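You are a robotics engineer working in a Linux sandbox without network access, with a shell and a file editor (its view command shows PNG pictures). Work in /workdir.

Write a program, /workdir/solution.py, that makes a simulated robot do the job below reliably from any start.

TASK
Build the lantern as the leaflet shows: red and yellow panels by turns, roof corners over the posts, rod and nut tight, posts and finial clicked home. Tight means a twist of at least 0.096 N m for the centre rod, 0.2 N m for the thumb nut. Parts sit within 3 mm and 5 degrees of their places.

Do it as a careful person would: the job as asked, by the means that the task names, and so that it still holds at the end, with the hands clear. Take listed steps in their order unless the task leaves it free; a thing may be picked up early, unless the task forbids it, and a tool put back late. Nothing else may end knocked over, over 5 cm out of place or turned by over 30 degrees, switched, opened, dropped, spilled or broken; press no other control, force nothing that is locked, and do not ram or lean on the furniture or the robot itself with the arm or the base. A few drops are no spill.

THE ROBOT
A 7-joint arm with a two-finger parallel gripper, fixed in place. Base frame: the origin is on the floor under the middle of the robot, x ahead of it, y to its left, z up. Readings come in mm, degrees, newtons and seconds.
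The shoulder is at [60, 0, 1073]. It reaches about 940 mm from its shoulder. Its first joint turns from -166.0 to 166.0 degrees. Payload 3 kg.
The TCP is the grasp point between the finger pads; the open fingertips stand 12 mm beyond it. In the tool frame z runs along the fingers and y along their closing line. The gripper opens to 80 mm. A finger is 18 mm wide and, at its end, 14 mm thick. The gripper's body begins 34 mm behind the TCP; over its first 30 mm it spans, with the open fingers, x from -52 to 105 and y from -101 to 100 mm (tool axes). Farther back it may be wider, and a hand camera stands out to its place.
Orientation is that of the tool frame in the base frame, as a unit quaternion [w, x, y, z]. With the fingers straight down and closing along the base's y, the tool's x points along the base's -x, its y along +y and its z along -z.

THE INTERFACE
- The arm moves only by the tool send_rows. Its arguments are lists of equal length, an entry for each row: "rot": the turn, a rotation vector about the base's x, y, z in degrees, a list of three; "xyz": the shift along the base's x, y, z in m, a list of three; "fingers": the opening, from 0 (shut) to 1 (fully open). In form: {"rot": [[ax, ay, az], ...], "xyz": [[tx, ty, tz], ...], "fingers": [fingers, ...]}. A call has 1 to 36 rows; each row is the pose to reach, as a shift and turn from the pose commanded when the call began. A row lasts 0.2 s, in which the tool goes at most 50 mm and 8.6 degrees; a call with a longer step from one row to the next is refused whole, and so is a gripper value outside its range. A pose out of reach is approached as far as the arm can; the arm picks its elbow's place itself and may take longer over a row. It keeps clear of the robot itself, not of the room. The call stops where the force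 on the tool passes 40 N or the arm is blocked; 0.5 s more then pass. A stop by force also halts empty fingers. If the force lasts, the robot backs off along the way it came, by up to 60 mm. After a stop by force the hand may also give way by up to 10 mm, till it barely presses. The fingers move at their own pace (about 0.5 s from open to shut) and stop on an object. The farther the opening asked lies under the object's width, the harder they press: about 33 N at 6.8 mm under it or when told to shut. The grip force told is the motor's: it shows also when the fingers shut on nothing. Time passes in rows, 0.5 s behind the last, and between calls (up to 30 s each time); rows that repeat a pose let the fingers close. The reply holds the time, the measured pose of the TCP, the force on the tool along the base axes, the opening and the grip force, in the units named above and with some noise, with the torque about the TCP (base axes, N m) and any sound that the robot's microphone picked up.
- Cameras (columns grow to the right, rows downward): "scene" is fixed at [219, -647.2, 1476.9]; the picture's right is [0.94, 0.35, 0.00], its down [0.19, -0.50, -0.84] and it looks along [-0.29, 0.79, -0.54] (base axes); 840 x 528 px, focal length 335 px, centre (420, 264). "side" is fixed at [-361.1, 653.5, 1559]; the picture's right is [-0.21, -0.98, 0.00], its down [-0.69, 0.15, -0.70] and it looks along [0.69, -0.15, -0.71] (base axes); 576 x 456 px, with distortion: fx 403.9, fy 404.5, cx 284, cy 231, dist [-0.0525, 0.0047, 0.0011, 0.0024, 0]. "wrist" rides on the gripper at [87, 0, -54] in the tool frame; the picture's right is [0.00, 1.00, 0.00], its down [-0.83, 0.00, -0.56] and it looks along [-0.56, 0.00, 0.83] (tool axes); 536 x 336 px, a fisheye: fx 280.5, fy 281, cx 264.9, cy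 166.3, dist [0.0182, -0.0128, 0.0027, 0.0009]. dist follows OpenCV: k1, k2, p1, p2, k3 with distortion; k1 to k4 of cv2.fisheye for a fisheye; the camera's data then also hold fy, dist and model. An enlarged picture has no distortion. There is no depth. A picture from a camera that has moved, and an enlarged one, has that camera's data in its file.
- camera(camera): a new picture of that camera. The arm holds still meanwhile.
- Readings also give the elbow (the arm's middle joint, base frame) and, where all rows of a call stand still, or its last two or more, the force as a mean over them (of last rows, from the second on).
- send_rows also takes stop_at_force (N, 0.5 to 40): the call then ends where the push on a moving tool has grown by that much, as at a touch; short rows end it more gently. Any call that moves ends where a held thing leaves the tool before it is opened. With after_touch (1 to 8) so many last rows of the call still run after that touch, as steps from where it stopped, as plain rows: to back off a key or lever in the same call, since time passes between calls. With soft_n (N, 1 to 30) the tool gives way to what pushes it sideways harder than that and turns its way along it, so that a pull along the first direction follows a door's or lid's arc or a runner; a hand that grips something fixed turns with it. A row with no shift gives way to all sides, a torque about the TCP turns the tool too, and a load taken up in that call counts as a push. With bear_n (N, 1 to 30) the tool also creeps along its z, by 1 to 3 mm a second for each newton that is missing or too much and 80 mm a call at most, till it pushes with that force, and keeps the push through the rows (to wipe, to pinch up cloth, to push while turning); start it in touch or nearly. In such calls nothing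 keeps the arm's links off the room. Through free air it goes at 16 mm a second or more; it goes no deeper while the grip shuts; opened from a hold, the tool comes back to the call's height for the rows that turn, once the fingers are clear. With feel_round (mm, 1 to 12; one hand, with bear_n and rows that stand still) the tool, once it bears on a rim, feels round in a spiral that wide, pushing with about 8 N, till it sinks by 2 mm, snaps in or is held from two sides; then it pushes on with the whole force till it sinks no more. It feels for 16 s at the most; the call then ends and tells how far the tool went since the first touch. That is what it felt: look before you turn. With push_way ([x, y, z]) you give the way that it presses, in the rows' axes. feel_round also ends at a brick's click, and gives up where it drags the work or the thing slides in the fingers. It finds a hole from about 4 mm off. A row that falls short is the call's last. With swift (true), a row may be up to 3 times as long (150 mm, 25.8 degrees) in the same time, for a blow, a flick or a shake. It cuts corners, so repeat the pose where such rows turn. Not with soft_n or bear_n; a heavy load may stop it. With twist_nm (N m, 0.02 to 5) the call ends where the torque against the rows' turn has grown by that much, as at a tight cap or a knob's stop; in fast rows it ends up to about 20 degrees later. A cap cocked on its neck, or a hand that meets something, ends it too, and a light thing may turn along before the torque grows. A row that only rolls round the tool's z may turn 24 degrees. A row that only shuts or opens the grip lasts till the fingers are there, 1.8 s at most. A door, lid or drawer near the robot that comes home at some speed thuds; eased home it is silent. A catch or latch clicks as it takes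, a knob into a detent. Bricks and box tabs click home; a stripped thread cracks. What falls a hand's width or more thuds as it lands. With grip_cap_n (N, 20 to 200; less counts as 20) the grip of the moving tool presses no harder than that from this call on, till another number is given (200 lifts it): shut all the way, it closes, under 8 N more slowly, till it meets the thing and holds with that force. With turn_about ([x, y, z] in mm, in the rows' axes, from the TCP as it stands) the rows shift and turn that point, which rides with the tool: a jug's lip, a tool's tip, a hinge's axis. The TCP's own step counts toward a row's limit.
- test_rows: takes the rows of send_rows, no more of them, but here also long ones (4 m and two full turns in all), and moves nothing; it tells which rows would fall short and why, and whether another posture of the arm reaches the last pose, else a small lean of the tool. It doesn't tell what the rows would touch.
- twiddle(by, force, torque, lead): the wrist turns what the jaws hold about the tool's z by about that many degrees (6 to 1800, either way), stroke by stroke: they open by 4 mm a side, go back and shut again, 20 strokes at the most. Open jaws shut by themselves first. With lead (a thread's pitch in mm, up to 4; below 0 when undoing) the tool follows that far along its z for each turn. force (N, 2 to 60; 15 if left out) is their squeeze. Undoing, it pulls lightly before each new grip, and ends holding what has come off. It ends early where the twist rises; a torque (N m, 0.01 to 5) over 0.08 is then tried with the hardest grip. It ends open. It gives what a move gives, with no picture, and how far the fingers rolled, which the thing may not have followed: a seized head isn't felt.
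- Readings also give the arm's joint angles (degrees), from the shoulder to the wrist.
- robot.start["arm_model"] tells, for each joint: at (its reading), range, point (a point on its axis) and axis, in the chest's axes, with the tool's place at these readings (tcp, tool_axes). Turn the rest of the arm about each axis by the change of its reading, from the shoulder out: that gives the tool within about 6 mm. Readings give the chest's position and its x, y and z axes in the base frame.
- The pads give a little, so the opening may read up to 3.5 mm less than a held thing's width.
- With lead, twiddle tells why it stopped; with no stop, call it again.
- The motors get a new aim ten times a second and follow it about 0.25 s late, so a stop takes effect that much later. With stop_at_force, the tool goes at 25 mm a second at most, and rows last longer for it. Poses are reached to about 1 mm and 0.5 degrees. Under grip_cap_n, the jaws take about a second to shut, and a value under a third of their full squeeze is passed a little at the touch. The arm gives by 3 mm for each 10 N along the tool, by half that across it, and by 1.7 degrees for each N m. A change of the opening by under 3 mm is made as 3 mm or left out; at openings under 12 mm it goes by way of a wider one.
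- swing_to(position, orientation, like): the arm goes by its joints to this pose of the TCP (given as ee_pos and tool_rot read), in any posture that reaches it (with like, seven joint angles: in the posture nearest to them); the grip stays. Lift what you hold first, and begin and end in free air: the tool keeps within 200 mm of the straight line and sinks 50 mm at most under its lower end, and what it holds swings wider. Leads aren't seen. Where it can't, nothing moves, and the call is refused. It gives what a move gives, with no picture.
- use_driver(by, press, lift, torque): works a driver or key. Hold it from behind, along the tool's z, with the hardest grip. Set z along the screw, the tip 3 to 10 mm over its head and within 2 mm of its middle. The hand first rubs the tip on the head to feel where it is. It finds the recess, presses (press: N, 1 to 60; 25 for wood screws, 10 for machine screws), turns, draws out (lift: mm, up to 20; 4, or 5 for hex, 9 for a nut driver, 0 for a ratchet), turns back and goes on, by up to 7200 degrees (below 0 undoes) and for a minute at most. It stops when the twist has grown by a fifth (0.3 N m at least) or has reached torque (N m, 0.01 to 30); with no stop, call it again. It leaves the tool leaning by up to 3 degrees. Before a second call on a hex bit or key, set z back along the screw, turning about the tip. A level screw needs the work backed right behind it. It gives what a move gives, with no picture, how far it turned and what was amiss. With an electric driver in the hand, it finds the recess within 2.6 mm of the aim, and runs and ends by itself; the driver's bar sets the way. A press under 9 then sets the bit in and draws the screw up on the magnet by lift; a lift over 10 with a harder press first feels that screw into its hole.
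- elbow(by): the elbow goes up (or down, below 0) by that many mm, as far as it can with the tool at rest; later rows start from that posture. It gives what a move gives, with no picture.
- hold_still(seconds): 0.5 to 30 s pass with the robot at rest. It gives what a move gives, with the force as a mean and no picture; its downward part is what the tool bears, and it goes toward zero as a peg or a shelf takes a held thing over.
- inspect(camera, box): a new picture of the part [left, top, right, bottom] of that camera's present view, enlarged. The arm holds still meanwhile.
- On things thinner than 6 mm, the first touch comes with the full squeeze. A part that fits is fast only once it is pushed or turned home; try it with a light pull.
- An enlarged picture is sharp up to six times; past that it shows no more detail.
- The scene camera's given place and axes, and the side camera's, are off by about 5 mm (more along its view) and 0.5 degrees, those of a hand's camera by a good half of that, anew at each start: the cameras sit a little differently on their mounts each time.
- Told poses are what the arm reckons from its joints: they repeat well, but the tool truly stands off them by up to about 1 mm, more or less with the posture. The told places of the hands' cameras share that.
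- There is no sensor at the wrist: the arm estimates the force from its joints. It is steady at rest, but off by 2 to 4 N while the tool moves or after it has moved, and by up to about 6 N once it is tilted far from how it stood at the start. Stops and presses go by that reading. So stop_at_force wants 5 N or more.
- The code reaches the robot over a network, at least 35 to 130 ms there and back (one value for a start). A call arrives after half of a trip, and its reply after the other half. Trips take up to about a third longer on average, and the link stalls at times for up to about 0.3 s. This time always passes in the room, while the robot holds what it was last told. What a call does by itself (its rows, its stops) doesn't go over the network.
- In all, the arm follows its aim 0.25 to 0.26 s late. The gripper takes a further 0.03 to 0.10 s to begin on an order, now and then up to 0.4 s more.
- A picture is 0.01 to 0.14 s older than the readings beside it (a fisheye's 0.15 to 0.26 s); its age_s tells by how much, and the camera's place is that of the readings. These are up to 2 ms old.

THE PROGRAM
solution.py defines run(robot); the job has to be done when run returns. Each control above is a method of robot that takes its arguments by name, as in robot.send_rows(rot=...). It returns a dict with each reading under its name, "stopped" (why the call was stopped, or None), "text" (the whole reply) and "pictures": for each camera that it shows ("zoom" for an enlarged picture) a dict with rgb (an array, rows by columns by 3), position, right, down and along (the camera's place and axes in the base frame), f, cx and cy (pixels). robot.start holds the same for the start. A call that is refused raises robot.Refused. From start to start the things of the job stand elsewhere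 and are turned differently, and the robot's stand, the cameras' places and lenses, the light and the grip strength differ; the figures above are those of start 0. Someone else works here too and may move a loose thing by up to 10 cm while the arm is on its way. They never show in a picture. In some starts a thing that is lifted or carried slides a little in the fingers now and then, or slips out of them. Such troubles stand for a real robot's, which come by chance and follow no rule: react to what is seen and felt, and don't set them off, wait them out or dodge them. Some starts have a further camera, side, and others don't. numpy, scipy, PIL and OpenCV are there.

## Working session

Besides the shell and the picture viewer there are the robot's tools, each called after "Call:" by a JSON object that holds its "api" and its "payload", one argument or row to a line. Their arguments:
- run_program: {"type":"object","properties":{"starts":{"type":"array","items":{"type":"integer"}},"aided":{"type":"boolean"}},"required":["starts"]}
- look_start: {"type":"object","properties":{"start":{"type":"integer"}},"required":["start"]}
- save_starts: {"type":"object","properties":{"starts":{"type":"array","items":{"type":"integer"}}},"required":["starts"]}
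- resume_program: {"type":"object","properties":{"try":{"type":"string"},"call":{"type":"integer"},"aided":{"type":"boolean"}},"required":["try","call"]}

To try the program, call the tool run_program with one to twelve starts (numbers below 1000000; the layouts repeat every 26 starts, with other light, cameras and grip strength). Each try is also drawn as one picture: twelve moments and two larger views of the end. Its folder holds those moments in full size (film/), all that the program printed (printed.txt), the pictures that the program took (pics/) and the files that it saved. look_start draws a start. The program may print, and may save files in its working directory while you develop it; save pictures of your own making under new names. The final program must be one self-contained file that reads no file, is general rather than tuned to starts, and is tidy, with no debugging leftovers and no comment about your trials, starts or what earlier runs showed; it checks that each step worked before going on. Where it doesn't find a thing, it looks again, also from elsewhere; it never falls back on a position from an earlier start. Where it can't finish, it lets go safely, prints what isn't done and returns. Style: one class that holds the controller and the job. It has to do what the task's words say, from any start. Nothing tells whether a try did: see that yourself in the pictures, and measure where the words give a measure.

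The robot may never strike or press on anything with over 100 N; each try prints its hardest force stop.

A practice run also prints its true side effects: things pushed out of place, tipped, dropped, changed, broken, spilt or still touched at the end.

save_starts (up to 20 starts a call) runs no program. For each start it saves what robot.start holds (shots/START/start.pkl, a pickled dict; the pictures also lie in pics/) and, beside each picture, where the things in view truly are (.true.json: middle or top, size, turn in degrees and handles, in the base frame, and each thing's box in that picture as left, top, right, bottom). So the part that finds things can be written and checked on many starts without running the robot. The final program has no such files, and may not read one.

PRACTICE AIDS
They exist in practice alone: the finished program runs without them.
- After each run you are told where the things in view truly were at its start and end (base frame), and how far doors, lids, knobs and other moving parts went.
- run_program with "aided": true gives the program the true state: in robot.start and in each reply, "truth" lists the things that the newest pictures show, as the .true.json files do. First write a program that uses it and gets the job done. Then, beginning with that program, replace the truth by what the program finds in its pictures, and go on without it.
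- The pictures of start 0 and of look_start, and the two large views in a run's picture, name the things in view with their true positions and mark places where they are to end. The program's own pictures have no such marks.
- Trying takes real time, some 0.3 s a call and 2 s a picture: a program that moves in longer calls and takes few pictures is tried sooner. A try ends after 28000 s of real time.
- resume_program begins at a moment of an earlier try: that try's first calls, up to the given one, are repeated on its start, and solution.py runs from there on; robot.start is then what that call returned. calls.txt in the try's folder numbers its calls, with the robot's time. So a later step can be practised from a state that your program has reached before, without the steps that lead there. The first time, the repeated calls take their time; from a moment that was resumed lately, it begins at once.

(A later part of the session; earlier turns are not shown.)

```bash
cd /workdir; wc -l src/*.py; cat build.sh mk.sh; cat src/a_geo.py
```

```text
  145 src/a_geo.py
   76 src/b2_handling.py
  154 src/b_shapes.py
  230 src/c_sight.py
  358 src/d_class.py
  174 src/e_job.py
  225 src/f_steps.py
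    9 src/g_run.py
  136 src/z_dev.py
 1507 total
cd /workdir && cat src/a_geo.py src/b_shapes.py src/b2_handling.py src/c_sight.py src/d_class.py src/e_job.py src/f_steps.py src/g_run.py > lantern.py
cat lantern.py src/z_dev.py > dbg.py; python3 -c "import dbg"
# usage: mk.sh 'python code for run body'
cd /workdir && bash build.sh && { cat dbg.py; printf 'def run(robot):\n    %s\n' "${1:-devrun(robot)}"; } > solution.py
"""Builds the six-sided lantern of the leaflet.

The wrist camera finds every part by its colour and measures it by fitting its outline.
Each part is then picked, measured again in the fingers, fitted, and checked in its place.
Lengths are in mm and angles in degrees; a pose is a 4 x 4 matrix.
"""
from types import SimpleNamespace

import cv2
import numpy as np
from numpy.linalg import inv, norm
from scipy.spatial.transform import Rotation

UP = np.array([0.0, 0.0, 1.0])


# ---------------------------------------------------------------- poses

def pose(at=(0, 0, 0), turn=(0, 0, 0)):
    """The pose at a place, turned by a rotation vector."""
    matrix = np.eye(4)
    matrix[:3, :3] = Rotation.from_rotvec(turn, degrees=True).as_matrix()
    matrix[:3, 3] = at
    return matrix


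def turn_of(matrix):
    return Rotation.from_matrix(matrix[:3, :3]).as_rotvec(degrees=True)


def spin(angle):
    return pose(turn=(0, 0, angle))


def raised(matrix, height):
    return pose(height * UP) @ matrix


def moved(matrix, points):
    return np.asarray(points, float) @ matrix[:3, :3].T + matrix[:3, 3]


def unit(vector):
    return vector / (norm(vector, axis=-1, keepdims=True) + 1e-12)


def heading(angle):
    angle = np.radians(angle)
    return np.stack([np.cos(angle), np.sin(angle), np.zeros_like(angle)], -1)


def bearing(vector):
    return np.degrees(np.arctan2(vector[1], vector[0]))


def tilt_of(matrix):
    return np.degrees(np.arccos(np.clip(matrix[2, 2], -1, 1)))


def apart(one, other):
    """The level distance between two poses."""
    return norm(one[:2, 3] - other[:2, 3])


def hand_pose(at, yaw=0, lean=0):
    """Fingers down, the camera looking along yaw; a lean above 0 lowers the camera's side."""
    return pose(at, (0, 0, yaw)) @ pose(turn=(0, 180 - lean, 0))


def grid(radius, step):
    """Level points that fill a circle round the origin."""
    points = np.stack(np.meshgrid(*[np.arange(-radius, radius + 1, step)] * 2, [0.0]), -1).reshape(-1, 3)
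    return points[norm(points, axis=1) <= radius]


def ramp(value, low, high):
    return np.clip((value - low) / (high - low), 0, 1)


# ---------------------------------------------------------------- solids

def block(middle, size, turn=(0, 0, 0)):
    return pose(middle, turn), np.array(size) / 2, False


def drum(radius, low, high, at=(0, 0, 0)):
    return pose(at + UP * (low + high) / 2), np.array([radius, radius, (high - low) / 2]), True


def prism(radius, low, high):
    """A six-sided prism with a corner on x."""
    size = (radius, radius * 3 ** 0.5, high - low)
    return [block(UP * (low + high) / 2, size, (0, 0, angle)) for angle in (0, 60, 120)]


def placed(matrix, solids):
    return [(matrix @ frame, half, is_round) for frame, half, is_round in solids]


def distances(points, solids):
    """How far each point lies outside the solids (below 0 inside)."""
    nearest = np.full(len(points), np.inf)
    for frame, half, is_round in solids:
        local = np.abs((points - frame[:3, 3]) @ frame[:3, :3])
        if is_round:
            over = np.stack([np.hypot(local[:, 0], local[:, 1]), local[:, 2]], 1) - half[1:]
        else:
            over = local - half
        gap = norm(np.maximum(over, 0), axis=1) + np.minimum(over.max(1), 0)
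        nearest = np.minimum(nearest, gap)
    return nearest


def skin(solids, pitch):
    """Points spread over the faces of the solids."""
    points = []
    for frame, half, is_round in solids:
        steps = [np.linspace(-1, 1, int(2 * h / pitch) + 2) for h in half]
        mesh = np.stack(np.meshgrid(*steps), -1).reshape(-1, 3)
        mesh = mesh[np.abs(mesh).max(1) == 1]
        if is_round:
            mesh[:, :2] /= np.maximum(norm(mesh[:, :2], axis=1, keepdims=True), 1)
        points.append(moved(frame, mesh * half))
    return np.vstack(points)


def hidden(eye, points, solids):
    """Which points lie behind the solids, seen from the eye."""
    covered = np.zeros(len(points), bool)
    for frame, half, is_round in solids:
        half = half - 0.3
        start = (points - frame[:3, 3]) @ frame[:3, :3]
        way = (eye - points) @ frame[:3, :3] + 1e-9
        ends = (-half - start) / way, (half - start) / way
        enter, leave = np.minimum(*ends).max(1), np.maximum(*ends).min(1)
        if is_round:
            speed = (way[:, :2] ** 2).sum(1)
            middle = -(start * way)[:, :2].sum(1) / speed
            miss = ((start + middle[:, None] * way)[:, :2] ** 2).sum(1)
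            chord = np.sqrt(np.maximum(half[0] ** 2 - miss, 0) / speed)
            enter, leave = np.maximum(enter, middle - chord), np.minimum(leave, middle + chord)
        covered |= np.maximum(enter, 0) < np.minimum(leave, 1)
    return covered
```

```bash
cd /workdir; cat src/b_shapes.py src/b2_handling.py
```

```text
# ---------------------------------------------------------------- the hand and the parts

BASE_HEIGHT = 34.0
TRAY_HEIGHT = 8.0
SOCKET_CIRCLE = 78.0
GROOVE_CIRCLE = 67.55
CORNERS = range(0, 360, 60)
ROW = np.array([(0, y, 0) for y in range(-125, 126, 50)], float)

PALM = [block((0, 0, -49), (38, 202, 26)), block((0, 0, -88), (48, 202, 54)),
        block((-41, 0, -66), (24, 40, 36)), block((92, 0, -69), (26, 28, 24), (0, -34, 0)),
        block((55, 0, -85), (62, 12, 10), (0, -24, 0))]
ARM_SKIN = np.vstack([skin(PALM, 6), skin([block((0, 0, -135), (76, 190, 40)), drum(50, -270, -115)], 14)])


def fingers(opening):
    return [solid for side in (-1, 1) for solid in (
        block((0, side * (opening / 2 + 7.3), 1), (18, 14.6, 21)),
        block((0, side * (opening / 2 + 13), -23), (21, 26, 28)))]


def hand_skin(opening):
    return np.vstack([ARM_SKIN, skin(fingers(opening), 5)])


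def line(start, end, pitch=4.0):
    """Points along an edge, each with the edge's direction."""
    start, end = np.array(start, float), np.array(end, float)
    count = max(2, int(norm(end - start) / pitch))
    share = (np.arange(count)[:, None] + 0.5) / count
    return np.hstack([start + share * (end - start), np.tile(unit(end - start), (count, 1))])


def ring(radius, height, at=(0, 0, 0), angles=np.arange(7.5, 360, 15)):
    return np.hstack([at + radius * heading(angles) + height * UP, heading(angles + 90)])


def loop(corners, pitch=4.0):
    return np.vstack([line(a, b, pitch) for a, b in zip(corners, np.roll(corners, -1, 0))])


def shifted_edges(matrix, edges):
    return np.hstack([moved(matrix, edges[:, :3]), edges[:, 3:] @ matrix[:3, :3].T])


def sixfold(edges):
    return np.vstack([shifted_edges(spin(angle), np.vstack(edges)) for angle in CORNERS])


def shape(colour, spins, solids=(), edges=(), profile=(), rims=(), rack=()):
    """A part's model, its foot at the origin. It looks the same when turned about z by any of
    the spins. A turned part gives its profile as (radius, height) and the indices of crisp rims."""
    spans = [(r0, h0, r1, h1, np.zeros(3)) for (r0, h0), (r1, h1) in zip(profile, profile[1:]) if h1 - h0 >= 1]
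    solids = [*solids, *(drum(min(r0, r1), h0, h1) for r0, h0, r1, h1, _ in spans)]
    points = skin(solids, 7)
    low, high = points.min(0), points.max(0)
    border = np.array([22, 22, 0])
    cloud = np.random.default_rng(0).uniform(low - border, high + border, (20000, 3))
    cloud = cloud[distances(cloud, rack) > 0]
    beside = distances(cloud * (1, 1, 0), solids)
    return SimpleNamespace(
        colour=colour, spins=spins, solids=solids, spans=spans, skin=points, rack=rack,
        edges=np.vstack([*edges, *(ring(*profile[k]) for k in rims)]),
        inside=cloud[distances(cloud, solids) < -1][:96], around=cloud[(beside > 8) & (beside < 22)][:96],
        middle=(low + high) / 2, radius=norm(points - (low + high) / 2, axis=1).max())


def combined(parts, colour="", spins=(0,), rack=()):
    """One model of several upright parts, each given as its model and its pose."""
    whole = shape(colour, spins, [solid for model, where in parts for solid in placed(where, model.solids)],
                  [shifted_edges(where, model.edges) for model, where in parts], rack=rack)
    whole.spans = [(*span[:4], where[:3, 3]) for model, where in parts for span in model.spans]
    return whole


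def base_shape():
    groove = [(GROOVE_CIRCLE + x, y, BASE_HEIGHT) for x, y in ((-2.3, -28.5), (2.3, -28.5), (2.3, 28.5), (-2.3, 28.5))]
    side = line(98 * heading(0) + BASE_HEIGHT * UP, 98 * heading(60) + BASE_HEIGHT * UP, 8)
    socket = ring(7.75, BASE_HEIGHT, (SOCKET_CIRCLE, 0, 0))
    return shape("wood", CORNERS, prism(98, 0, BASE_HEIGHT), [sixfold([side, socket, loop(moved(spin(30), groove), 6)])])


def frame_shape():
    solids = [block(5 * UP, (156, 10.5, 10), (0, 0, a)) for a in CORNERS[:3]] + [drum(14, 0, 10)]
    for a in CORNERS:
        solids += [block(GROOVE_CIRCLE * heading(a + 30) + 5 * UP, (14, 78, 10), (0, 0, a + 30)),
                   drum(12, 0, 10, SOCKET_CIRCLE * heading(a))]
    corner = (SOCKET_CIRCLE, 0, 0)
    edges = [ring(5.8, 10, corner), ring(12, 10, corner, np.linspace(-70, 70, 8))]
    for side in (-1, 1):
        bar = moved(spin(30), [(GROOVE_CIRCLE + 7 * side, y, 10) for y in (-25, 25)])
        edges += [line(*bar, 5), line((18, 5.25 * side, 10), (60, 5.25 * side, 10), 5)]
    return shape("wood", CORNERS, solids, [sixfold(edges), ring(5.5, 10)])


def roof_shape():
    solids = prism(104, 0, 7) + prism(75, 7, 13) + prism(50, 13, 21) + prism(30, 21, 30)
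    eave = line(104 * heading(0) + 7 * UP, 104 * heading(60) + 7 * UP, 5)
    return shape("red", CORNERS, solids, [sixfold([eave]), ring(4.5, 48)], [(16, 34), (16, 48)], [1])


def panel_shape(colour):
    edges = [loop([(x, y, z) for x, z in ((-28, 0), (28, 0), (28, 132), (-28, 132))]) for y in (-2, 2)]
    edges += [line((x, -1.6, z), (x, 1.6, z), 0.5) for x in (-28, 28) for z in (0, 132)]
    return shape(colour, (0, 180), [block(66 * UP, (56, 4, 132))], edges)


def leaflet_shape():
    corners = [(0, -210, 0), (300, -210, 0), (300, 210, 0), (0, 210, 0)]
    return shape("pale", (0,), [block((150, 0, -2), (300, 420, 4))], [loop(corners, 10)])


ROUND = range(0, 360, 15)
SHAPES = {
    "base": base_shape(),
    "rod": shape("brass", ROUND, edges=[ring(8.1, 0)], rims=[1, 2, 5], rack=[block(14 * UP, (44, 44, 28))],
                 profile=[(8, 0), (8, 109.5), (6, 115), (3.8, 115), (3.8, 197.8), (3, 200)]),
    "lamp": shape("pale", ROUND, edges=[ring(9.4, 74.5)], profile=[(19, 0), (19, 18), (18, 18), (18, 74.5)], rims=[0, 1, 3]),
    "post": shape("red", ROUND, rims=[1, 2, 3, 4],
                  profile=[(6, 0), (7.4, 2), (7.4, 134.7), (3.9, 134.7), (3.9, 141.8), (1.9, 144.4)]),
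    "red panel": panel_shape("red"),
    "yellow panel": panel_shape("yellow"),
    "frame": frame_shape(),
    "roof": roof_shape(),
    "nut": shape("brass", ROUND, edges=[ring(4.3, 13)], profile=[(14.42, 0), (14.42, 12.5)], rims=[0, 1]),
    "finial": shape("red", ROUND, edges=[ring(4.2, 0)], rims=[0, 1, 6],
                    profile=[(9, 0), (9, 9.8), (6, 13), (10, 17.2), (11.5, 20), (10.6, 26.5), (3.9, 33)]),
    "leaflet": leaflet_shape(),
}
SHAPES["post row"] = combined([(SHAPES["post"], pose(place)) for place in ROW], "red", (0, 180),
                              [block(10.5 * UP, (40, 290, 21))])
SHAPES["panel row"] = combined([(SHAPES["red panel"], pose(place)) for place in ROW], "red or yellow", (0, 180),
                               [block(10 * UP, (76, 290, 20))])


def outline(model, eye):
    """The model's edges and, where it is turned, its contour from an eye in the model's axes. Each has
    an anchor that it moves with: a contour's lies on the axis, as a width is a poor measure of distance."""
    edges, anchors, below = [model.edges], [model.edges[:, :3]], None
    for r0, h0, r1, h1, foot in model.spans:
        toward, slope = (eye - foot) * (1, 1, 0), (r1 - r0) / (h1 - h0)
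        cosine = (r0 + slope * (eye[2] - foot[2] - h0)) / (norm(toward) + 1e-9)
        angle, contour = np.degrees(np.arccos(np.clip(cosine, -1, 1))), []
        for side in (-1, 1):
            out = heading(bearing(toward) + side * angle)
            if abs(cosine) < 1:
                contour.append(line(foot + r0 * out + h0 * UP, foot + r1 * out + h1 * UP, np.clip((h1 - h0) / 10, 1, 4)))
            if below and below[:2] == (r0, h0) and slope < below[2]:
                arc = np.arange(min(angle, below[3]) + 4, max(angle, below[3]), 8)
                contour.append(ring(r0, h0, foot, bearing(toward) + side * arc))
        edges += contour
        anchors += [foot * (1, 1, 0) + points[:, :3] * UP for points in contour]
        below = r1, h1, slope, angle
    return np.hstack([np.vstack(edges), np.vstack(anchors)])


def handling(width, grasps, hover=45, gates=(), pitch=(0, 0), guides=("base",), spare=14, lift=30, aside=0,
             racked=False, twist=0.0, clicks=False, topples=110):
    """How a kind of part is taken and fitted.

    width: between the fingers; spare: the opening beyond that; grasps: (cost, the tool's pose on the part);
    racked: whether a rack holds it; lift: to get it free; guides: the built parts that show its seat;
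    aside: how far it has to be held out of their way; hover: above its seat, clear of them;
    gates: heights that it only gets below once it is in line; pitch: between tries at a gate, along
    and across the fingers; twist: the torque that makes it tight; clicks: whether it clicks home;
    topples: the greatest tilt at which it is looked for after a fall."""
    return SimpleNamespace(**locals())


def axial_grasps(height, leans, back=0, cost=0.1):
    return [(cost * abs(lean), hand_pose(height * UP, 0, lean) @ pose(-back * UP)) for lean in leans]


def lying_grasps(heights, thickness, yaw=0, best_lean=52):
    """Grasps across a part that lies on the ground, with the fingertips just clear of that."""
    grasps = []
    for lean in (52, 64, 76, -64, -76):
        cosine, sine, _ = heading(abs(lean))
        back = 12 + (9 * cosine + 1 - thickness / 2) / sine
        grasps += [(rank + 0.15 * abs(abs(lean) - best_lean), hand_pose(height * UP, yaw, lean) @ pose(-back * UP))
                   for rank, height in enumerate(heights)]
    return grasps


PANEL_GRASPS = [(0.1 * abs(lean) + 2 * (height - 124), hand_pose((-np.sign(lean) * 13, 0, height), 0, lean))
                for lean in (-32, -24, 24, 32) for height in (124, 128)]
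PANEL_HANDLING = handling(4, PANEL_GRASPS, 30, [15], (1.0, 0.8), racked=True, topples=90)
HANDLING = {
    "rod": handling(8, axial_grasps(180, (0, 6, 12), cost=0.5), 30, [9.8], (1.2, 1.0), lift=36, racked=True, twist=0.096),
    "lamp": handling(36, axial_grasps(65, (55, -64), 3), 212, [194, 103], (3, 3), spare=18, aside=170),
    "post": handling(15, axial_grasps(122, (0, 10, 20, 30, 38, -10, -20, -30)), 35, [14.5], (1.5, 1.0),
                     spare=12, racked=True, clicks=True),
    "red panel": PANEL_HANDLING,
    "yellow panel": PANEL_HANDLING,
    "frame": handling(10.5, [(0, hand_pose((40, 0, 13)))], 96, [80, 6.5], (1.5, 1.5), ("post", "rod"), aside=170, topples=40),
    "roof": handling(30.5, [(0, hand_pose(46 * UP, yaw)) for yaw in (0, 30)], 86, [35.5, 13], (0.7, 0.7),
                     ("frame", "rod"), spare=18, aside=270, topples=40),
    "nut": handling(29, axial_grasps(13.5, (0,)), 44, [22], (0.7, 0.55), ("roof", "rod"), twist=0.2, topples=90),
    "finial": handling(23, axial_grasps(22, (0, 20, -20, 38, -38, 48, -48, 58, -58), 6), 30, [6], (0.7, 0.7),
                       ("roof", "rod", "nut"), clicks=True),
}
# How a part that has fallen over is taken to stand it up again.
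RIGHTING = {
    "rod": handling(15, lying_grasps((80, 100, 60), 14), spare=12),
    "lamp": handling(36, lying_grasps((55,), 36)),
    "post": handling(15, lying_grasps((115, 90, 65), 15), spare=12),
    **{kind: handling(56, lying_grasps((115, 90, 65), 4, 90, 76), spare=12) for kind in ("red panel", "yellow panel")},
    "finial": handling(23, lying_grasps((22,), 22), spare=10),
}

# The leaflet's steps: each kind of part and its seats on the base.
GROOVE = pose((GROOVE_CIRCLE, 0, 16), (0, 0, 90))
STEPS = [
    ("rod", [pose(BASE_HEIGHT * UP)]),
    ("lamp", [pose(BASE_HEIGHT * UP)]),
    ("post", [pose(SOCKET_CIRCLE * heading(angle) + 16 * UP) for angle in CORNERS]),
    ("red panel", [spin(angle) @ GROOVE for angle in (30, 150, 270)]),
    ("yellow panel", [spin(angle) @ GROOVE for angle in (90, 210, 330)]),
    ("frame", [pose(150.4 * UP)]),
    ("roof", [pose(160.7 * UP)]),
    ("nut", [pose(208.7 * UP)]),
    ("finial", [pose(224.3 * UP)]),
]
THREAD_LEAD = 1.25
THREAD_LENGTH = 7.5
NEAR_TRIES = np.vstack([(0, 0, 0), heading(np.array([0, 180, 60, 240, 120, 300])),
                        2 * heading(np.array([0, 180])), 1.8 * heading(np.array([30, 210, 150, 330, 90, 270])),
                        3 * heading(np.array([0, 180])), 2.7 * heading(np.array([20, 200, 160, 340, 60, 240, 120, 300]))])
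```

```bash
cd /workdir; cat src/c_sight.py
```

```text
# ---------------------------------------------------------------- pictures

LENS = pose((87, 0, -54.3), (0, -34.21, 0)) @ spin(90)


def project(view, points):
    """The pixels at which a view shows the points."""
    x, y, z = np.moveaxis((points - view.camera[:3, 3]) @ view.camera[:3, :3], -1, 0)
    if view.fisheye is None:
        scale = 1 / np.maximum(z, 1.0)
    else:
        off_axis = np.hypot(x, y) + 1e-9
        angle = np.arctan2(off_axis, z)
        scale = angle * np.polyval([*view.fisheye[::-1], 1], angle ** 2) / off_axis
    return np.stack([x * scale, y * scale], -1) * view.focal + view.centre


def within(view, pixels, border=3):
    return ((pixels > border) & (pixels < np.array(view.image.shape[1::-1]) - 1 - border)).all(-1)


def sample(image, pixels):
    """The image's values at a table of pixels."""
    pixels = pixels.astype(np.float32)
    return cv2.remap(image, pixels[..., 0], pixels[..., 1], cv2.INTER_LINEAR, borderMode=cv2.BORDER_REPLICATE)


def tint(image):
    """Redness and yellowness, free of brightness."""
    level = np.log(image + 4)
    return level[..., :2] - level[..., 1:]


def likeness(views, colour, masked=()):
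    """Each view with how well its pixels match a colour, from 0 to 1; -1 on the fingers and the masked solids."""
    maps = []
    for view in views:
        red, yellow = np.moveaxis(tint(view.image) - view.cast, -1, 0)
        matches = {
            "red": ramp(red, 0.45, 0.7) * ramp(red - yellow, 0, 0.25),
            "brass": ramp(yellow, 0.55, 0.85) * ramp(yellow - red, 0.1, 0.3),
            "yellow": ramp(yellow, 0.42, 0.55) * ramp(yellow - red, 0.15, 0.3) * ramp(yellow, 1.3, 1.0),
            "wood": ramp(red, 0.26, 0.34) * ramp(red, 0.8, 0.62) * ramp(yellow, 0.52, 0.4),
            "pale": ramp(red + yellow, 0.48, 0.36) * ramp(view.image[..., 1], 45, 70),
            "warm": ramp(red + yellow, 0.3, 0.4),
        }
        match = np.max([matches[name] for name in colour.split(" or ")], 0).astype(np.float32)
        for solid in [*view.hand[:4], *masked]:
            pixels = np.clip(project(view, skin([solid], 20)), -9999, 9999)
            cv2.fillConvexPoly(match, cv2.convexHull(pixels.round().astype(np.int32)), -1)
        maps.append((view, match))
    return maps


def colour_share(maps, points):
    """For each row of points, their mean likeness, lessened where they were hardly seen."""
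    total = seen = 0
    for view, match in maps:
        pixels = project(view, points)
        column, row = np.moveaxis(np.clip(pixels + 0.5, 0, np.array(match.shape[::-1]) - 1).astype(int), -1, 0)
        value = np.where(within(view, pixels), match[row, column], -1)
        total, seen = total + np.maximum(value, 0).sum(-1), seen + (value >= 0).sum(-1)
    return total / np.maximum(seen, 0.4 * len(maps) * points.shape[-2])


def contrasts(level):
    """Colour levels weighted so that a change of hue counts for more than a shadow."""
    shade = level.mean(-1, keepdims=True)
    return np.concatenate([0.77 * shade, 2.45 * (level - shade)], -1)


def doubled(x, y):
    """A direction at twice its angle, so that opposite directions are the same."""
    return np.stack([x * x - y * y, 2 * x * y], -1)


def edge_field(image):
    """For each pixel, the doubled direction across the edge there, as long as the edge is clear."""
    down, across = np.gradient(contrasts(np.log(image + 12)), axis=(0, 1))
    strength = np.sqrt((down ** 2 + across ** 2).sum(2, keepdims=True)) + 1e-6
    return (doubled(across, down).sum(2) / (strength * (strength + 0.08))).astype(np.float32)


def nearest_edges(view, pixels, normals, reach):
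    """For each expected edge, the offset of the edge that the view shows and the trust in it."""
    offsets = np.arange(-reach - 1, reach + 1.1, 0.5)
    across = pixels[:, None] + offsets[:, None] * normals[:, None]
    along = normals[:, None, ::-1] * (1, -1)
    values = sum(sample(view.image, across + step * along) for step in (-1.5, 0, 1.5)) / 3
    slope = values[:, 2:] - values[:, :-2]
    steepness, contrast = norm(slope, axis=2), norm(contrasts(slope / (values[:, 1:-1] + 12)), axis=2)[:, 1:-1]
    before, here, after, offsets = steepness[:, :-2], steepness[:, 1:-1], steepness[:, 2:], offsets[2:-2]
    merit = np.sqrt(contrast) * np.exp(-0.8 * (offsets / reach) ** 2) * ((here >= before) & (here > after))
    best = np.arange(len(merit)), merit.argmax(1)
    fine = 0.25 * (before - after)[best] / np.minimum((before - 2 * here + after)[best], -1e-6)
    return offsets[best[1]] + np.clip(fine, -0.5, 0.5), ramp(contrast[best], 0.02, 0.07) * (merit[best] > 0)


def importance(sights):
    """For each point of the outline, its share in pinning down all the ways in which the model may move."""
    slopes = np.abs(np.hstack([(motion * normals).sum(2) for *_, normals, motion in sights]))
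    shares = (slopes / (slopes.mean(1, keepdims=True) + 0.1)).sum(0) + 0.2
    return shares / shares.sum()


def rough_matches(sights, count):
    """A few moves, in units of their spread, that put much of the outline on edges. Random moves are
    tried; the best that differ are then each improved by ever finer ones."""
    dice = np.random.default_rng(0)
    motions = np.concatenate([sight[3] for sight in sights], 1)
    typical = np.percentile(norm(motions, axis=(0, 2)), 70)
    shares = np.split(importance(sights)[:, None], np.cumsum([len(sight[1]) for sight in sights]))

    def merits(moves, share):
        total, flat = 0, moves.reshape(-1, count)
        for (view, pixels, normals, motion), weights in zip(sights, shares):
            field = cv2.GaussianBlur(view.edges, (0, 0), np.clip(share * typical / 8, 0.5, 8))
            found = sample(field, pixels + np.tensordot(flat, motion, 1))
            total = total + np.tensordot(found, weights * doubled(*normals.T), 2)
        return (total - 0.001 * (flat ** 2).sum(1)).reshape(moves.shape[:-1])

    moves = dice.normal(size=(2000, count)) * dice.uniform(0.2, 1.2, (2000, 1))
    moves, best = moves[np.argsort(-merits(moves, 1))[:400]], []
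    while len(best) < 8 and len(moves):
        best.append(moves[0])
        moves = moves[norm(np.tensordot(moves - moves[0], motions, 1), axis=2).max(1) > 0.5 * typical]
    best = np.array(best)
    for share in (0.3, 0.15, 0.07):
        moves = best[:, None] + share * dice.normal(size=(len(best), 80, count)) * np.linspace(0, 1.3, 80)[:, None]
        merit = merits(moves, share)
        best = moves[np.arange(len(best)), merit.argmax(1)]
    return best[np.argsort(-merit.max(1))]


def fit_outline(views, model, start, spread, about=None, others=(), mount_spread=(0,) * 6):
    """Moves a model until its outline lies on the edges that the views show.

    spread: how far off the start may be, as a shift and a turn in the axes of the pose `about`.
    others: solids that may hide it. mount_spread: the same for the camera on its mount.
    Gives the pose, the share of the outline that is seen, the share of that which lies on edges
    (support), and the camera's correction."""
    about = pose(start[:3, 3]) if about is None else about
    ways = np.diag(np.array([*spread, *mount_spread], float))
    ways = ways[ways.any(1)]

    def where(state):
        return about @ pose(state[:3], state[3:6]) @ inv(about) @ start

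    def shown(state, view, points):
        mount = view.camera @ pose(state[6:9], state[9:]) @ inv(view.camera)
        return project(view, moved(inv(mount) @ where(state), points))

    def sights_at(state):
        """For each view: the pixels of the visible outline, its normals, and how each way moves it."""
        sights, part = [], where(state)
        for view in views:
            eye = view.camera[:3, 3]
            edges = outline(model, moved(inv(part), eye))
            edges = edges[within(view, shown(state, view, edges[:, :3]))]
            edges = edges[~hidden(eye, moved(part, edges[:, :3]), [*placed(part, model.solids), *view.hand, *others])]
            if len(edges):
                pixels, anchors = shown(state, view, edges[:, :3]), shown(state, view, edges[:, 6:])
                normals = unit(shown(state, view, edges[:, :3] + 0.2 * edges[:, 3:6]) - pixels)[:, ::-1] * (-1, 1)
                motion = np.array([(shown(state + way / 100, view, edges[:, 6:]) - anchors) * 100 for way in ways])
                sights.append((view, pixels, normals, motion))
        return sights if sum(len(sight[1]) for sight in sights) >= 12 else []

    def polished(move):
        """The move refined by robust least squares, and the share of the outline that then lies on edges."""
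        for reach in (4, 3):
            sights = sights_at(move @ ways)
            if not sights:
                return move, 0.0
            slopes = np.hstack([(motion * normals).sum(2) for *_, normals, motion in sights])
            miss, trust = np.hstack([nearest_edges(*sight[:3], reach) for sight in sights])
            step = np.zeros(len(ways))
            for _ in range(6):
                weighted = slopes * trust / (1 + (miss - step @ slopes) ** 2) ** 2 / 4
                step = np.linalg.solve(weighted @ slopes.T + np.eye(len(ways)), weighted @ miss - move)
            move = move + step
        return move, importance(sights) @ ((np.abs(miss - step @ slopes) < 1.2) & (trust > 0.3))

    sights = sights_at(np.zeros(12))
    tries = [polished(move) for move in [np.zeros(len(ways)), *rough_matches(sights, len(ways))[:4]]] if sights else []
    move, _ = max(tries, key=lambda entry: entry[1] - 0.004 * entry[0] @ entry[0], default=(np.zeros(len(ways)), 0))
    move, support = polished(move)
    state = move @ ways
    seen = max((len(sight[1]) for sight in sights), default=0) / len(outline(model, 1000 * heading(0)))
    return SimpleNamespace(pose=where(state), support=support, seen=seen, mount=pose(state[6:9], state[9:]))


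def colour_cloud(maps, places, count):
    """Some of the points in space, over the places, at which the views agree in showing the colour."""
    ball = 4 * np.vstack([np.eye(3), -np.eye(3)])
    layers = [places + height * UP for height in range(2, 250, 4)]
    points = np.vstack([layer[colour_share(maps, layer[:, None]) > 0.3] for layer in layers])
    share = colour_share(maps, points[:, None] + ball) + np.random.default_rng(0).uniform(0, 0.35, len(points))
    return points[np.argsort(-share)[:count]]


def attitudes(model, steepest):
    """Poses of the model, its middle at the origin, turned every way up to a tilt."""
    rolls = [0] if model.spins is ROUND else np.linspace(0, model.spins[1], 6, endpoint=False)
    return [spin(angle) @ pose(turn=(0, tilt, 0)) @ spin(roll) @ pose(-model.middle)
            for tilt in range(0, steepest + 1, 10) for roll in rolls
            for angle in np.linspace(0, 360, 1 + int(35 * np.sin(np.radians(tilt))), endpoint=False)]


def colour_places(maps, model, rests, places, count):
    """The poses, each a rest shifted to one of the places, that best match the model's colour."""
    scored = []
    for rest in rests:
        kept, inside, around = places, moved(rest, model.inside), moved(rest, model.around)
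        for points, limit in ((3, 8000), (12, 1500), (96, 300)):
            share = colour_share(maps, kept[:, None] + inside[:points])
            if points > 3:
                share -= 0.8 * colour_share(maps, kept[:, None] + around[:points])
            best = np.argsort(-share)[:min(limit, 50 + len(share) // 4)]
            kept, share = kept[best], share[best]
        scored += [(value, place, rest) for value, place in zip(share, kept) if value > 0.08]
    chosen, spacing = [], 0.6 * min(model.radius, 40)
    ends = [0 * UP, 2 * model.middle] + ([model.edges[0, :3]] if model.spins is CORNERS else [])
    for _, place, rest in sorted(scored, key=lambda entry: -entry[0]):
        candidate = rest.copy()
        candidate[:3, 3] += place
        if len(chosen) < count and all(norm(moved(candidate - other, ends), axis=1).max() > spacing for other in chosen):
            chosen.append(candidate)
    return chosen
```

```bash
cd /workdir; cat src/d_class.py
```

```text
# ---------------------------------------------------------------- the robot and the job

FULL_STRETCH = 715.0
LEAST_RADIUS = 0.0
# What is looked for on the table, with the match that counts as a find. The hand keeps clear of the leaflet's stand.
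LEAST_SCORE = {"leaflet": 0.45, "roof": 0.45, "frame": 0.45, "post row": 0.4, "panel row": 0.35,
               "rod": 0.4, "lamp": 0.45, "nut": 0.5, "finial": 0.5}


class LanternBuilder:
    """Drives the arm and builds the lantern. A step that goes wrong raises RuntimeError."""

    def __init__(self, robot):
        self.robot = robot
        self.shoulder = np.add(robot.start["chest position"], robot.start["arm_model"]["point"][1])
        self.mount = np.eye(4)
        self.cast = np.zeros(2)
        self.table = None
        self.base = None
        self.things = []
        self.racks = []
        self.held = None
        self.hold = None
        self.way = None
        self.origin = None
        self.clicked = False
        self.to_do = [kind for kind, seats in STEPS for _ in seats]
        self.read(robot.start)
        self.aim = self.tool
        self.opening = 80.0
        self.wide_view = self.view_of(robot.start["pictures"]["wrist"])

    # ------------------------------------------------------------ moving

    def read(self, reply):
        w, x, y, z = reply["tool_rot"]
        self.tool = pose(reply["ee_pos"], Rotation.from_quat([x, y, z, w]).as_rotvec(degrees=True))
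        self.width = reply["gripper_width"]
        self.clicked = self.clicked or any(sound in (reply.get("heard") or "") for sound in ("snap", "click"))
        self.reply = reply
        return reply

    def rows(self, poses):
        return dict(rot=[turn_of(goal @ inv(self.aim)).tolist() for goal in poses],
                    xyz=[((goal - self.aim)[:3, 3] / 1000).tolist() for goal in poses],
                    fingers=[float(np.clip(self.opening / 80, 0, 1))] * len(poses))

    def send(self, poses, **options):
        """Sends the tool through the poses. False where it was stopped or fell short."""
        for first in range(0, len(poses), 21):
            chunk = poses[first:first + 21]
            reply = self.read(self.robot.send_rows(**self.rows(chunk), **options))
            if reply["stopped"] or "short" in reply["text"]:
                self.aim = self.tool
                if self.held and "left the tool" in reply["text"]:
                    self.lose()
                return False
            self.aim = chunk[-1]
        return True

    def lose(self):
        """Notes that the held part has gone from the fingers, and where that was."""
        part, self.held = self.held, None
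        part.pose = self.tool @ self.hold
        self.opening = self.way.width + 10
        raise RuntimeError(f"the {part.kind} slipped out of the fingers")

    def posture(self, tool):
        """The tool's turn about the vertical from straight ahead of the arm, and its lean."""
        relative = spin(-bearing(tool[:3, 3] - self.shoulder)) @ tool @ inv(hand_pose((0, 0, 0)))
        *_, z, w = Rotation.from_matrix(relative[:3, :3]).as_quat()
        yaw = (2 * np.degrees(np.arctan2(z, w)) + 135) % 360 - 135
        return np.array([*turn_of(relative @ spin(-yaw))[:2], yaw])

    def path(self, start, goal, step=40.0, turn_step=7.0):
        """Poses along a straight line, turning the way that keeps the last joint in its range."""
        first, last = self.posture(start), self.posture(goal)
        way = (goal - start)[:3, 3]
        line_points = start[:3, 3] - self.shoulder + np.linspace(0, 1, 11)[:, None] * way
        sweep = 10 * np.abs(np.diff(bearing(line_points.T))).max()
        count = int(max(norm(way) / step, (norm(last - first) + sweep) / turn_step)) + 1
        poses = []
        for share in np.arange(1, count + 1) / count:
            at, (*lean, yaw) = start[:3, 3] + share * way, first + share * (last - first)
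            poses.append(pose(at, (0, 0, bearing(at - self.shoulder))) @ pose(turn=(*lean, 0)) @ hand_pose((0, 0, 0), yaw))
        return poses

    def move(self, goal, step=40.0, **options):
        return self.send(self.path(self.aim, goal, step) + [goal], **options)

    def grip(self, opening):
        self.opening = opening
        self.send([self.aim] * 4)

    def stretch(self, tool):
        """How far the wrist is from the shoulder."""
        arm = (tool[:3, 3] - self.shoulder) @ tool[:3, :3]
        return np.hypot(arm[2] - 207, norm(arm[:2]) - 88)

    def in_reach(self, tool):
        """The pose, drawn toward the robot or away from it as far as the arm needs."""
        outward = 3 * heading(bearing(tool[:3, 3] - self.shoulder))
        while self.stretch(tool) > FULL_STRETCH and norm(tool[:2, 3] - self.shoulder[:2]) > 400:
            tool = pose(-outward) @ tool
        while norm((moved(tool, -207 * UP) - self.shoulder)[:2]) < LEAST_RADIUS:
            tool = pose(outward) @ tool
        return tool

    def can_pass(self, waypoints):
        """Whether the arm's joints can follow the waypoints from where it is."""
        poses = [step for start, goal in zip([self.aim, *waypoints], waypoints)
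                 for step in self.path(start, goal, 400, 60)]
        return "would fall short" not in self.robot.test_rows(**self.rows(poses[:36]))

    # ------------------------------------------------------------ keeping clear

    def solids(self, *without):
        """The racks and all things but those named and the one held."""
        things = [thing for thing in self.things if not any(thing is other for other in (*without, self.held))]
        return self.racks + [solid for thing in things for solid in placed(thing.pose, thing.model.solids)]

    @staticmethod
    def clearance(points, solids, ground):
        """How far the points keep from the solids and from the ground, up to 30 mm."""
        low, high = points.min(0) - 30, points.max(0) + 30
        least = min(30.0, low[2] + 30 - ground)
        for solid in solids:
            middle, extent = solid[0][:3, 3], np.abs(solid[0][:3, :3]) @ solid[1]
            if (middle + extent > low).all() and (middle - extent < high).all():
                near = points[(np.abs(points - middle) < extent + 30).all(1)]
                least = min(least, distances(near, [solid]).min(initial=30))
        return least

    def above_things(self, tool):
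        """The pose, raised as far as the empty hand needs to be well clear."""
        while self.clearance(moved(tool, hand_skin(80)), self.solids(), self.table) < 25:
            tool = self.in_reach(raised(tool, 15))
        return tool

    def route(self, goal):
        """Waypoints to the goal through free air: straight, or else over the things, as low as may be."""
        load = hand_skin(max(self.opening, self.width))
        if self.held:
            load = np.vstack([load, moved(self.hold, self.held.model.skin)])
        solids, ground = self.solids(), self.table + TRAY_HEIGHT

        def room(tool):
            return self.clearance(moved(tool, load), solids, ground)

        def clear(start, end, margin):
            return all(room(tool) >= margin for tool in self.path(start, end, 12))

        start = self.aim
        if clear(start, goal, 18):
            return [goal]
        for height in np.arange(max(start[2, 3], goal[2, 3]), self.table + 520, 20):
            up, over = (self.in_reach(raised(end, height - end[2, 3])) for end in (start, goal))
            if (min(room(up), room(over)) >= 18 and clear(up, over, 18)
                    and clear(start, up, min(8, room(start) - 1)) and clear(over, goal, min(8, room(goal) - 1))):
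                return [up, over, goal]
        raise RuntimeError("there is no clear way")

    def travel(self, goal):
        """Goes to the goal through free air. A held part goes down among other things by feel."""
        waypoints = self.route(goal) if self.table else [goal]
        if self.held and len(waypoints) > 1 and waypoints[-2][2, 3] > goal[2, 3] + 5:
            self.pass_through(waypoints[:-1])
            if not self.move(goal, 10, stop_at_force=12):
                raise RuntimeError(f"the {self.held.kind} met something")
        else:
            self.pass_through(waypoints)

    def pass_through(self, waypoints):
        goal = waypoints[-1]
        poses = [step for start, end in zip([self.aim, *waypoints], waypoints) for step in [*self.path(start, end), end]]
        if not self.send(poses + [goal]):
            raise RuntimeError("the arm did not get through")
        if norm((self.tool - goal)[:3, 3]) > 1.5 or norm(turn_of(self.tool @ inv(goal))) > 1:
            self.aim = self.tool
            self.move(goal)

    def stances(self, part, where, grasp, rise, opening, best_yaw=20, slack=0):
        """The usable tool poses for a grasp of the part at a pose, as (cost, spin), best first."""
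        solids, options = self.solids(part), []
        ground = min(moved(where, part.model.skin)[:, 2].min(), self.table + TRAY_HEIGHT)
        for angle in part.model.spins:
            tool = where @ spin(angle) @ grasp
            lean_side, lean_out, yaw = self.posture(tool)
            stretch = max(self.stretch(tool), self.stretch(raised(tool, rise))) - slack
            if stretch > FULL_STRETCH or not -105 < yaw < 195 or np.hypot(lean_side, lean_out) > 80 + slack:
                continue
            room = self.clearance(moved(tool, hand_skin(opening)), solids, -np.inf) + slack
            arm_room = self.clearance(moved(tool, ARM_SKIN), [], ground) + slack
            if room > 1.5 and arm_room > 8 and moved(tool, skin(fingers(opening), 30))[:, 2].min() + slack > ground:
                cost = 40 / min(room, 15) + 40 / arm_room + 3 * ramp(stretch, 685, FULL_STRETCH) + abs(yaw - best_yaw) / 100
                options.append((cost, angle))
        return sorted(options)

    # ------------------------------------------------------------ looking

    def view_of(self, picture):
        axes = Rotation.from_matrix(np.stack([picture["right"], picture["down"], picture["along"]], 1))
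        self.tool[:3, :3] = axes.as_matrix() @ LENS[:3, :3].T
        image = cv2.GaussianBlur(picture["rgb"].astype(np.float32), (0, 0), 0.8)
        return SimpleNamespace(
            tool=self.tool, camera=self.tool @ LENS @ self.mount, cast=self.cast, image=image, edges=edge_field(image),
            focal=np.array([picture["f"], picture.get("fy", picture["f"])]),
            centre=np.array([picture["cx"], picture["cy"]]) - 0.5,
            fisheye=picture["dist"] if picture.get("model") == "fisheye" else None,
            hand=placed(self.tool, fingers(self.width) + PALM[:1]))

    def look(self):
        return self.view_of(self.robot.camera(camera="wrist")["pictures"]["wrist"])

    def look_at(self, points, margin=8.0):
        """An enlarged picture of the points, with a margin in mm."""
        wide = SimpleNamespace(**{**vars(self.wide_view), "camera": self.tool @ LENS @ self.mount})
        size = np.array(wide.image.shape[1::-1])
        pixels = np.clip(project(wide, points), 0, size)
        scale = wide.focal[0] / norm(points.mean(0) - wide.camera[:3, 3])
        span = int(max(np.ptp(pixels, axis=0).max() + 2 * margin * scale, 95 * scale, 60))
        if span > size.min():
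            return self.look()
        corner = np.clip((pixels.min(0) + pixels.max(0) - span) / 2, 0, size - span).astype(int)
        reply = self.robot.inspect(camera="wrist", box=[*corner.tolist(), *(corner + span).tolist()])
        return self.view_of(reply["pictures"]["zoom"])

    def viewpoint(self, target, yaw, lean, distance):
        """The pose from which the camera has the target in the middle; yaw is from straight ahead."""
        tool = hand_pose(target, bearing(target - self.shoulder) + yaw, lean)
        return self.in_reach(tool @ pose(-moved(LENS, (0, -0.07 * distance, distance))))

    def fit(self, views, thing, start, spread, parts=(), **options):
        """The pose near the start, in the views, of a thing or of a whole made of these parts."""
        others = self.solids(thing, *parts)
        if self.held and self.held is not thing:
            others += placed(self.tool @ self.hold, self.held.model.solids)
        return fit_outline(views, thing.model, start, spread, others=others, **options)

    def colour_maps(self, kind, views, without):
        """Where the views show the colour of a kind of thing, other than on things that are known."""
        colour = SHAPES[kind].colour
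        alike = [thing for thing in self.things if thing is not without and thing.kind != "leaflet"
                 and thing.model.colour in colour]
        return likeness(views, colour, [s for thing in alike for s in placed(thing.pose, thing.model.solids)])

    def search(self, kind, views, rests, places, spread, without=None):
        """The best match for a kind of thing in the views, resting in one of the ways at one of the places."""
        model, maps = SHAPES[kind], self.colour_maps(kind, views, without)
        best = SimpleNamespace(kind=kind, model=model, pose=None, seat=None, score=0.0)
        for start in colour_places(maps, model, rests, places, 12):
            others = self.solids(without) + placed(start, model.rack)
            found = fit_outline(views, model, start, spread, others=others)
            inside, around = (colour_share(maps, moved(found.pose, p)) for p in (model.inside, model.around))
            score = found.support * (inside - 0.5 * around) * ramp(found.seen, 0.1, 0.35)
            if score > best.score:
                best.pose, best.score = found.pose, score
        return best

    def overview(self, azimuth, radius=400.0, lean=5.0):
        height = self.table + 430 if self.table else self.shoulder[2] + 100
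        self.travel(hand_pose(self.shoulder * (1, 1, 0) + radius * heading(azimuth) + height * UP, azimuth, lean))
        return self.look()

    def floor_plan(self, step):
        """A grid of all places that the arm could get at."""
        places = grid(950, step)
        return places[norm(places, axis=1) > 330] + self.shoulder * (1, 1, 0)

    def table_places(self, views, without=None):
        """The places that the views show on the table top and that no known thing covers."""
        places = self.floor_plan(4)
        places = places[norm(places[:, :2] - self.base.pose[:2, 3], axis=1) < 640]
        circle = 40 * heading(np.arange(0, 360, 45)) + self.table * UP
        places = places[colour_share(likeness(views, "warm"), places[:, None] + circle) > 0.35]
        things = [s for thing in self.things if thing is not without for s in placed(thing.pose, thing.model.solids)]
        return places[distances(places + (self.table + 12) * UP, things) > 0]

    def find_base(self):
        """Sweeps round from where the hand is till the base shows, and measures it."""
        self.things = []
        here = np.clip(np.round(bearing(self.tool[:3, 3] - self.shoulder) / 30) * 30, 0, 60)
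        rests = [pose(height * UP, (0, 0, angle)) for angle in range(0, 60, 12)
                 for height in self.shoulder[2] - np.arange(220, 450, 16)]
        views = [self.overview(here)]
        for azimuth in sorted({30, 60, 0, 90, -30, -60} - {here}, key=lambda a: abs(a - (here + 35) / 2)):
            views.append(self.overview(azimuth))
            base = self.search("base", views, rests, self.floor_plan(10), (8, 8, 8, 0, 0, 5))
            if base.score > 0.45:
                self.base, self.table, base.seat = base, base.pose[2, 3], np.eye(4)
                self.things.append(base)
                return self.calibrate()
        raise RuntimeError("the base was not found")

    def calibrate(self):
        """Looks at the base from all sides to learn how the camera sits on the hand."""
        views, top, mount = [], moved(self.base.pose, BASE_HEIGHT * UP), self.mount
        for yaw, lean in ((-90, 0), (0, -25), (0, 0), (0, 20), (90, 0), (180, 0)):
            self.travel(self.viewpoint(top, yaw, lean, 250 + 2 * max(lean, 0)))
            views.append(self.look_at(moved(self.base.pose, self.base.model.edges[:, :3])))
        for spread, slack, heights in (((5, 5, 5, 0, 0, 2), (2.5, 2.5, 2.5, 0.4, 0.4, 0.4), (0, -7, 7, -14, 14)),
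                                       ((2, 2, 2, 0, 0, 1), (1, 1, 1, 0.3, 0.3, 0.3), (0,))):
            found = max((self.fit(views, self.base, raised(self.base.pose, height), spread, mount_spread=slack)
                         for height in heights), key=lambda found: found.support)
            self.base.pose, mount = found.pose, mount @ found.mount
            for view in views:
                view.camera = view.camera @ found.mount
        if found.support < 0.78:
            raise RuntimeError("the base could not be measured")
        self.table, self.mount = self.base.pose[2, 3], mount

    def ahead(self):
        return bearing(self.base.pose[:3, 3] - self.shoulder)

    def table_view(self, side, lean=5.0):
        """A wide view of the table, from so many degrees beside the base."""
        distance = apart(self.base.pose, pose(self.shoulder))
        return self.overview(self.ahead() + side, distance - (180 - abs(side) if lean > 0 else 100), lean)

    def survey(self, kinds):
        """Finds the things of these kinds, with further views where one doesn't show."""
        views = [self.table_view(side) for side in (33, 0, -27)]
        if len(self.things) == 1:
            wood = project(views[1], moved(self.base.pose, self.base.model.inside * 0.5 + 20 * UP))
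            self.cast[:] = np.clip(np.median(sample(tint(views[1].image), wood[None])[0], 0) - (0.45, 0.24), -0.12, 0.12)
        further = [15, -15, 48, -42]
        for kind in kinds:
            spread = (15, 15, 2, 0, 0, 4) if kind == "leaflet" else (5, 5, 1, 0, 0, 2 if "row" in kind else 6)
            thing = self.search(kind, views, self.rests(kind), self.table_places(views), spread)
            while thing.score < LEAST_SCORE[kind] and further:
                views.append(self.table_view(further.pop(0), -5))
                thing = self.search(kind, views, self.rests(kind), self.table_places(views), spread)
            if thing.score >= LEAST_SCORE[kind]:
                self.racks += placed(thing.pose, thing.model.rack)
                self.things += self.unracked(thing, views) if "row" in kind else [thing]

    def rests(self, kind):
        """The ways in which a kind of thing is laid out."""
        tray = (self.table + TRAY_HEIGHT) * UP
        if kind == "leaflet":
            return [pose((self.table + 2) * UP, (0, 0, self.ahead() + a)) @ pose(turn=(0, -60, 0)) for a in range(-40, 41, 8)]
        if kind == "finial":
            return [pose(tray)] + [pose(tray + height * UP, (0, 0, a)) @ pose(turn=(0, tilt, 0))
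                                   for a in range(0, 360, 30) for tilt, height in ((83, 9), (60, 0))]
        spins = SHAPES[kind].spins
        angles = self.ahead() + np.arange(-30, 31, 3) if "row" in kind else [0] if spins is ROUND else range(0, spins[1], 6)
        return [pose(tray + (6.5 if kind == "frame" else 0) * UP, (0, 0, angle)) for angle in angles]

    def unracked(self, row, views):
        """The six parts of a row."""
        parts = []
        for place in ROW:
            kind, where = "post", row.pose @ pose(place)
            if row.kind == "panel row":
                top = moved(where, [(x, 0, z) for x in range(-20, 21, 8) for z in (120, 125, 130)])
                kind = max(("red", "yellow"), key=lambda colour: colour_share(likeness(views, colour), top)) + " panel"
            parts.append(SimpleNamespace(kind=kind, model=SHAPES[kind], pose=where, seat=None))
        return parts
```

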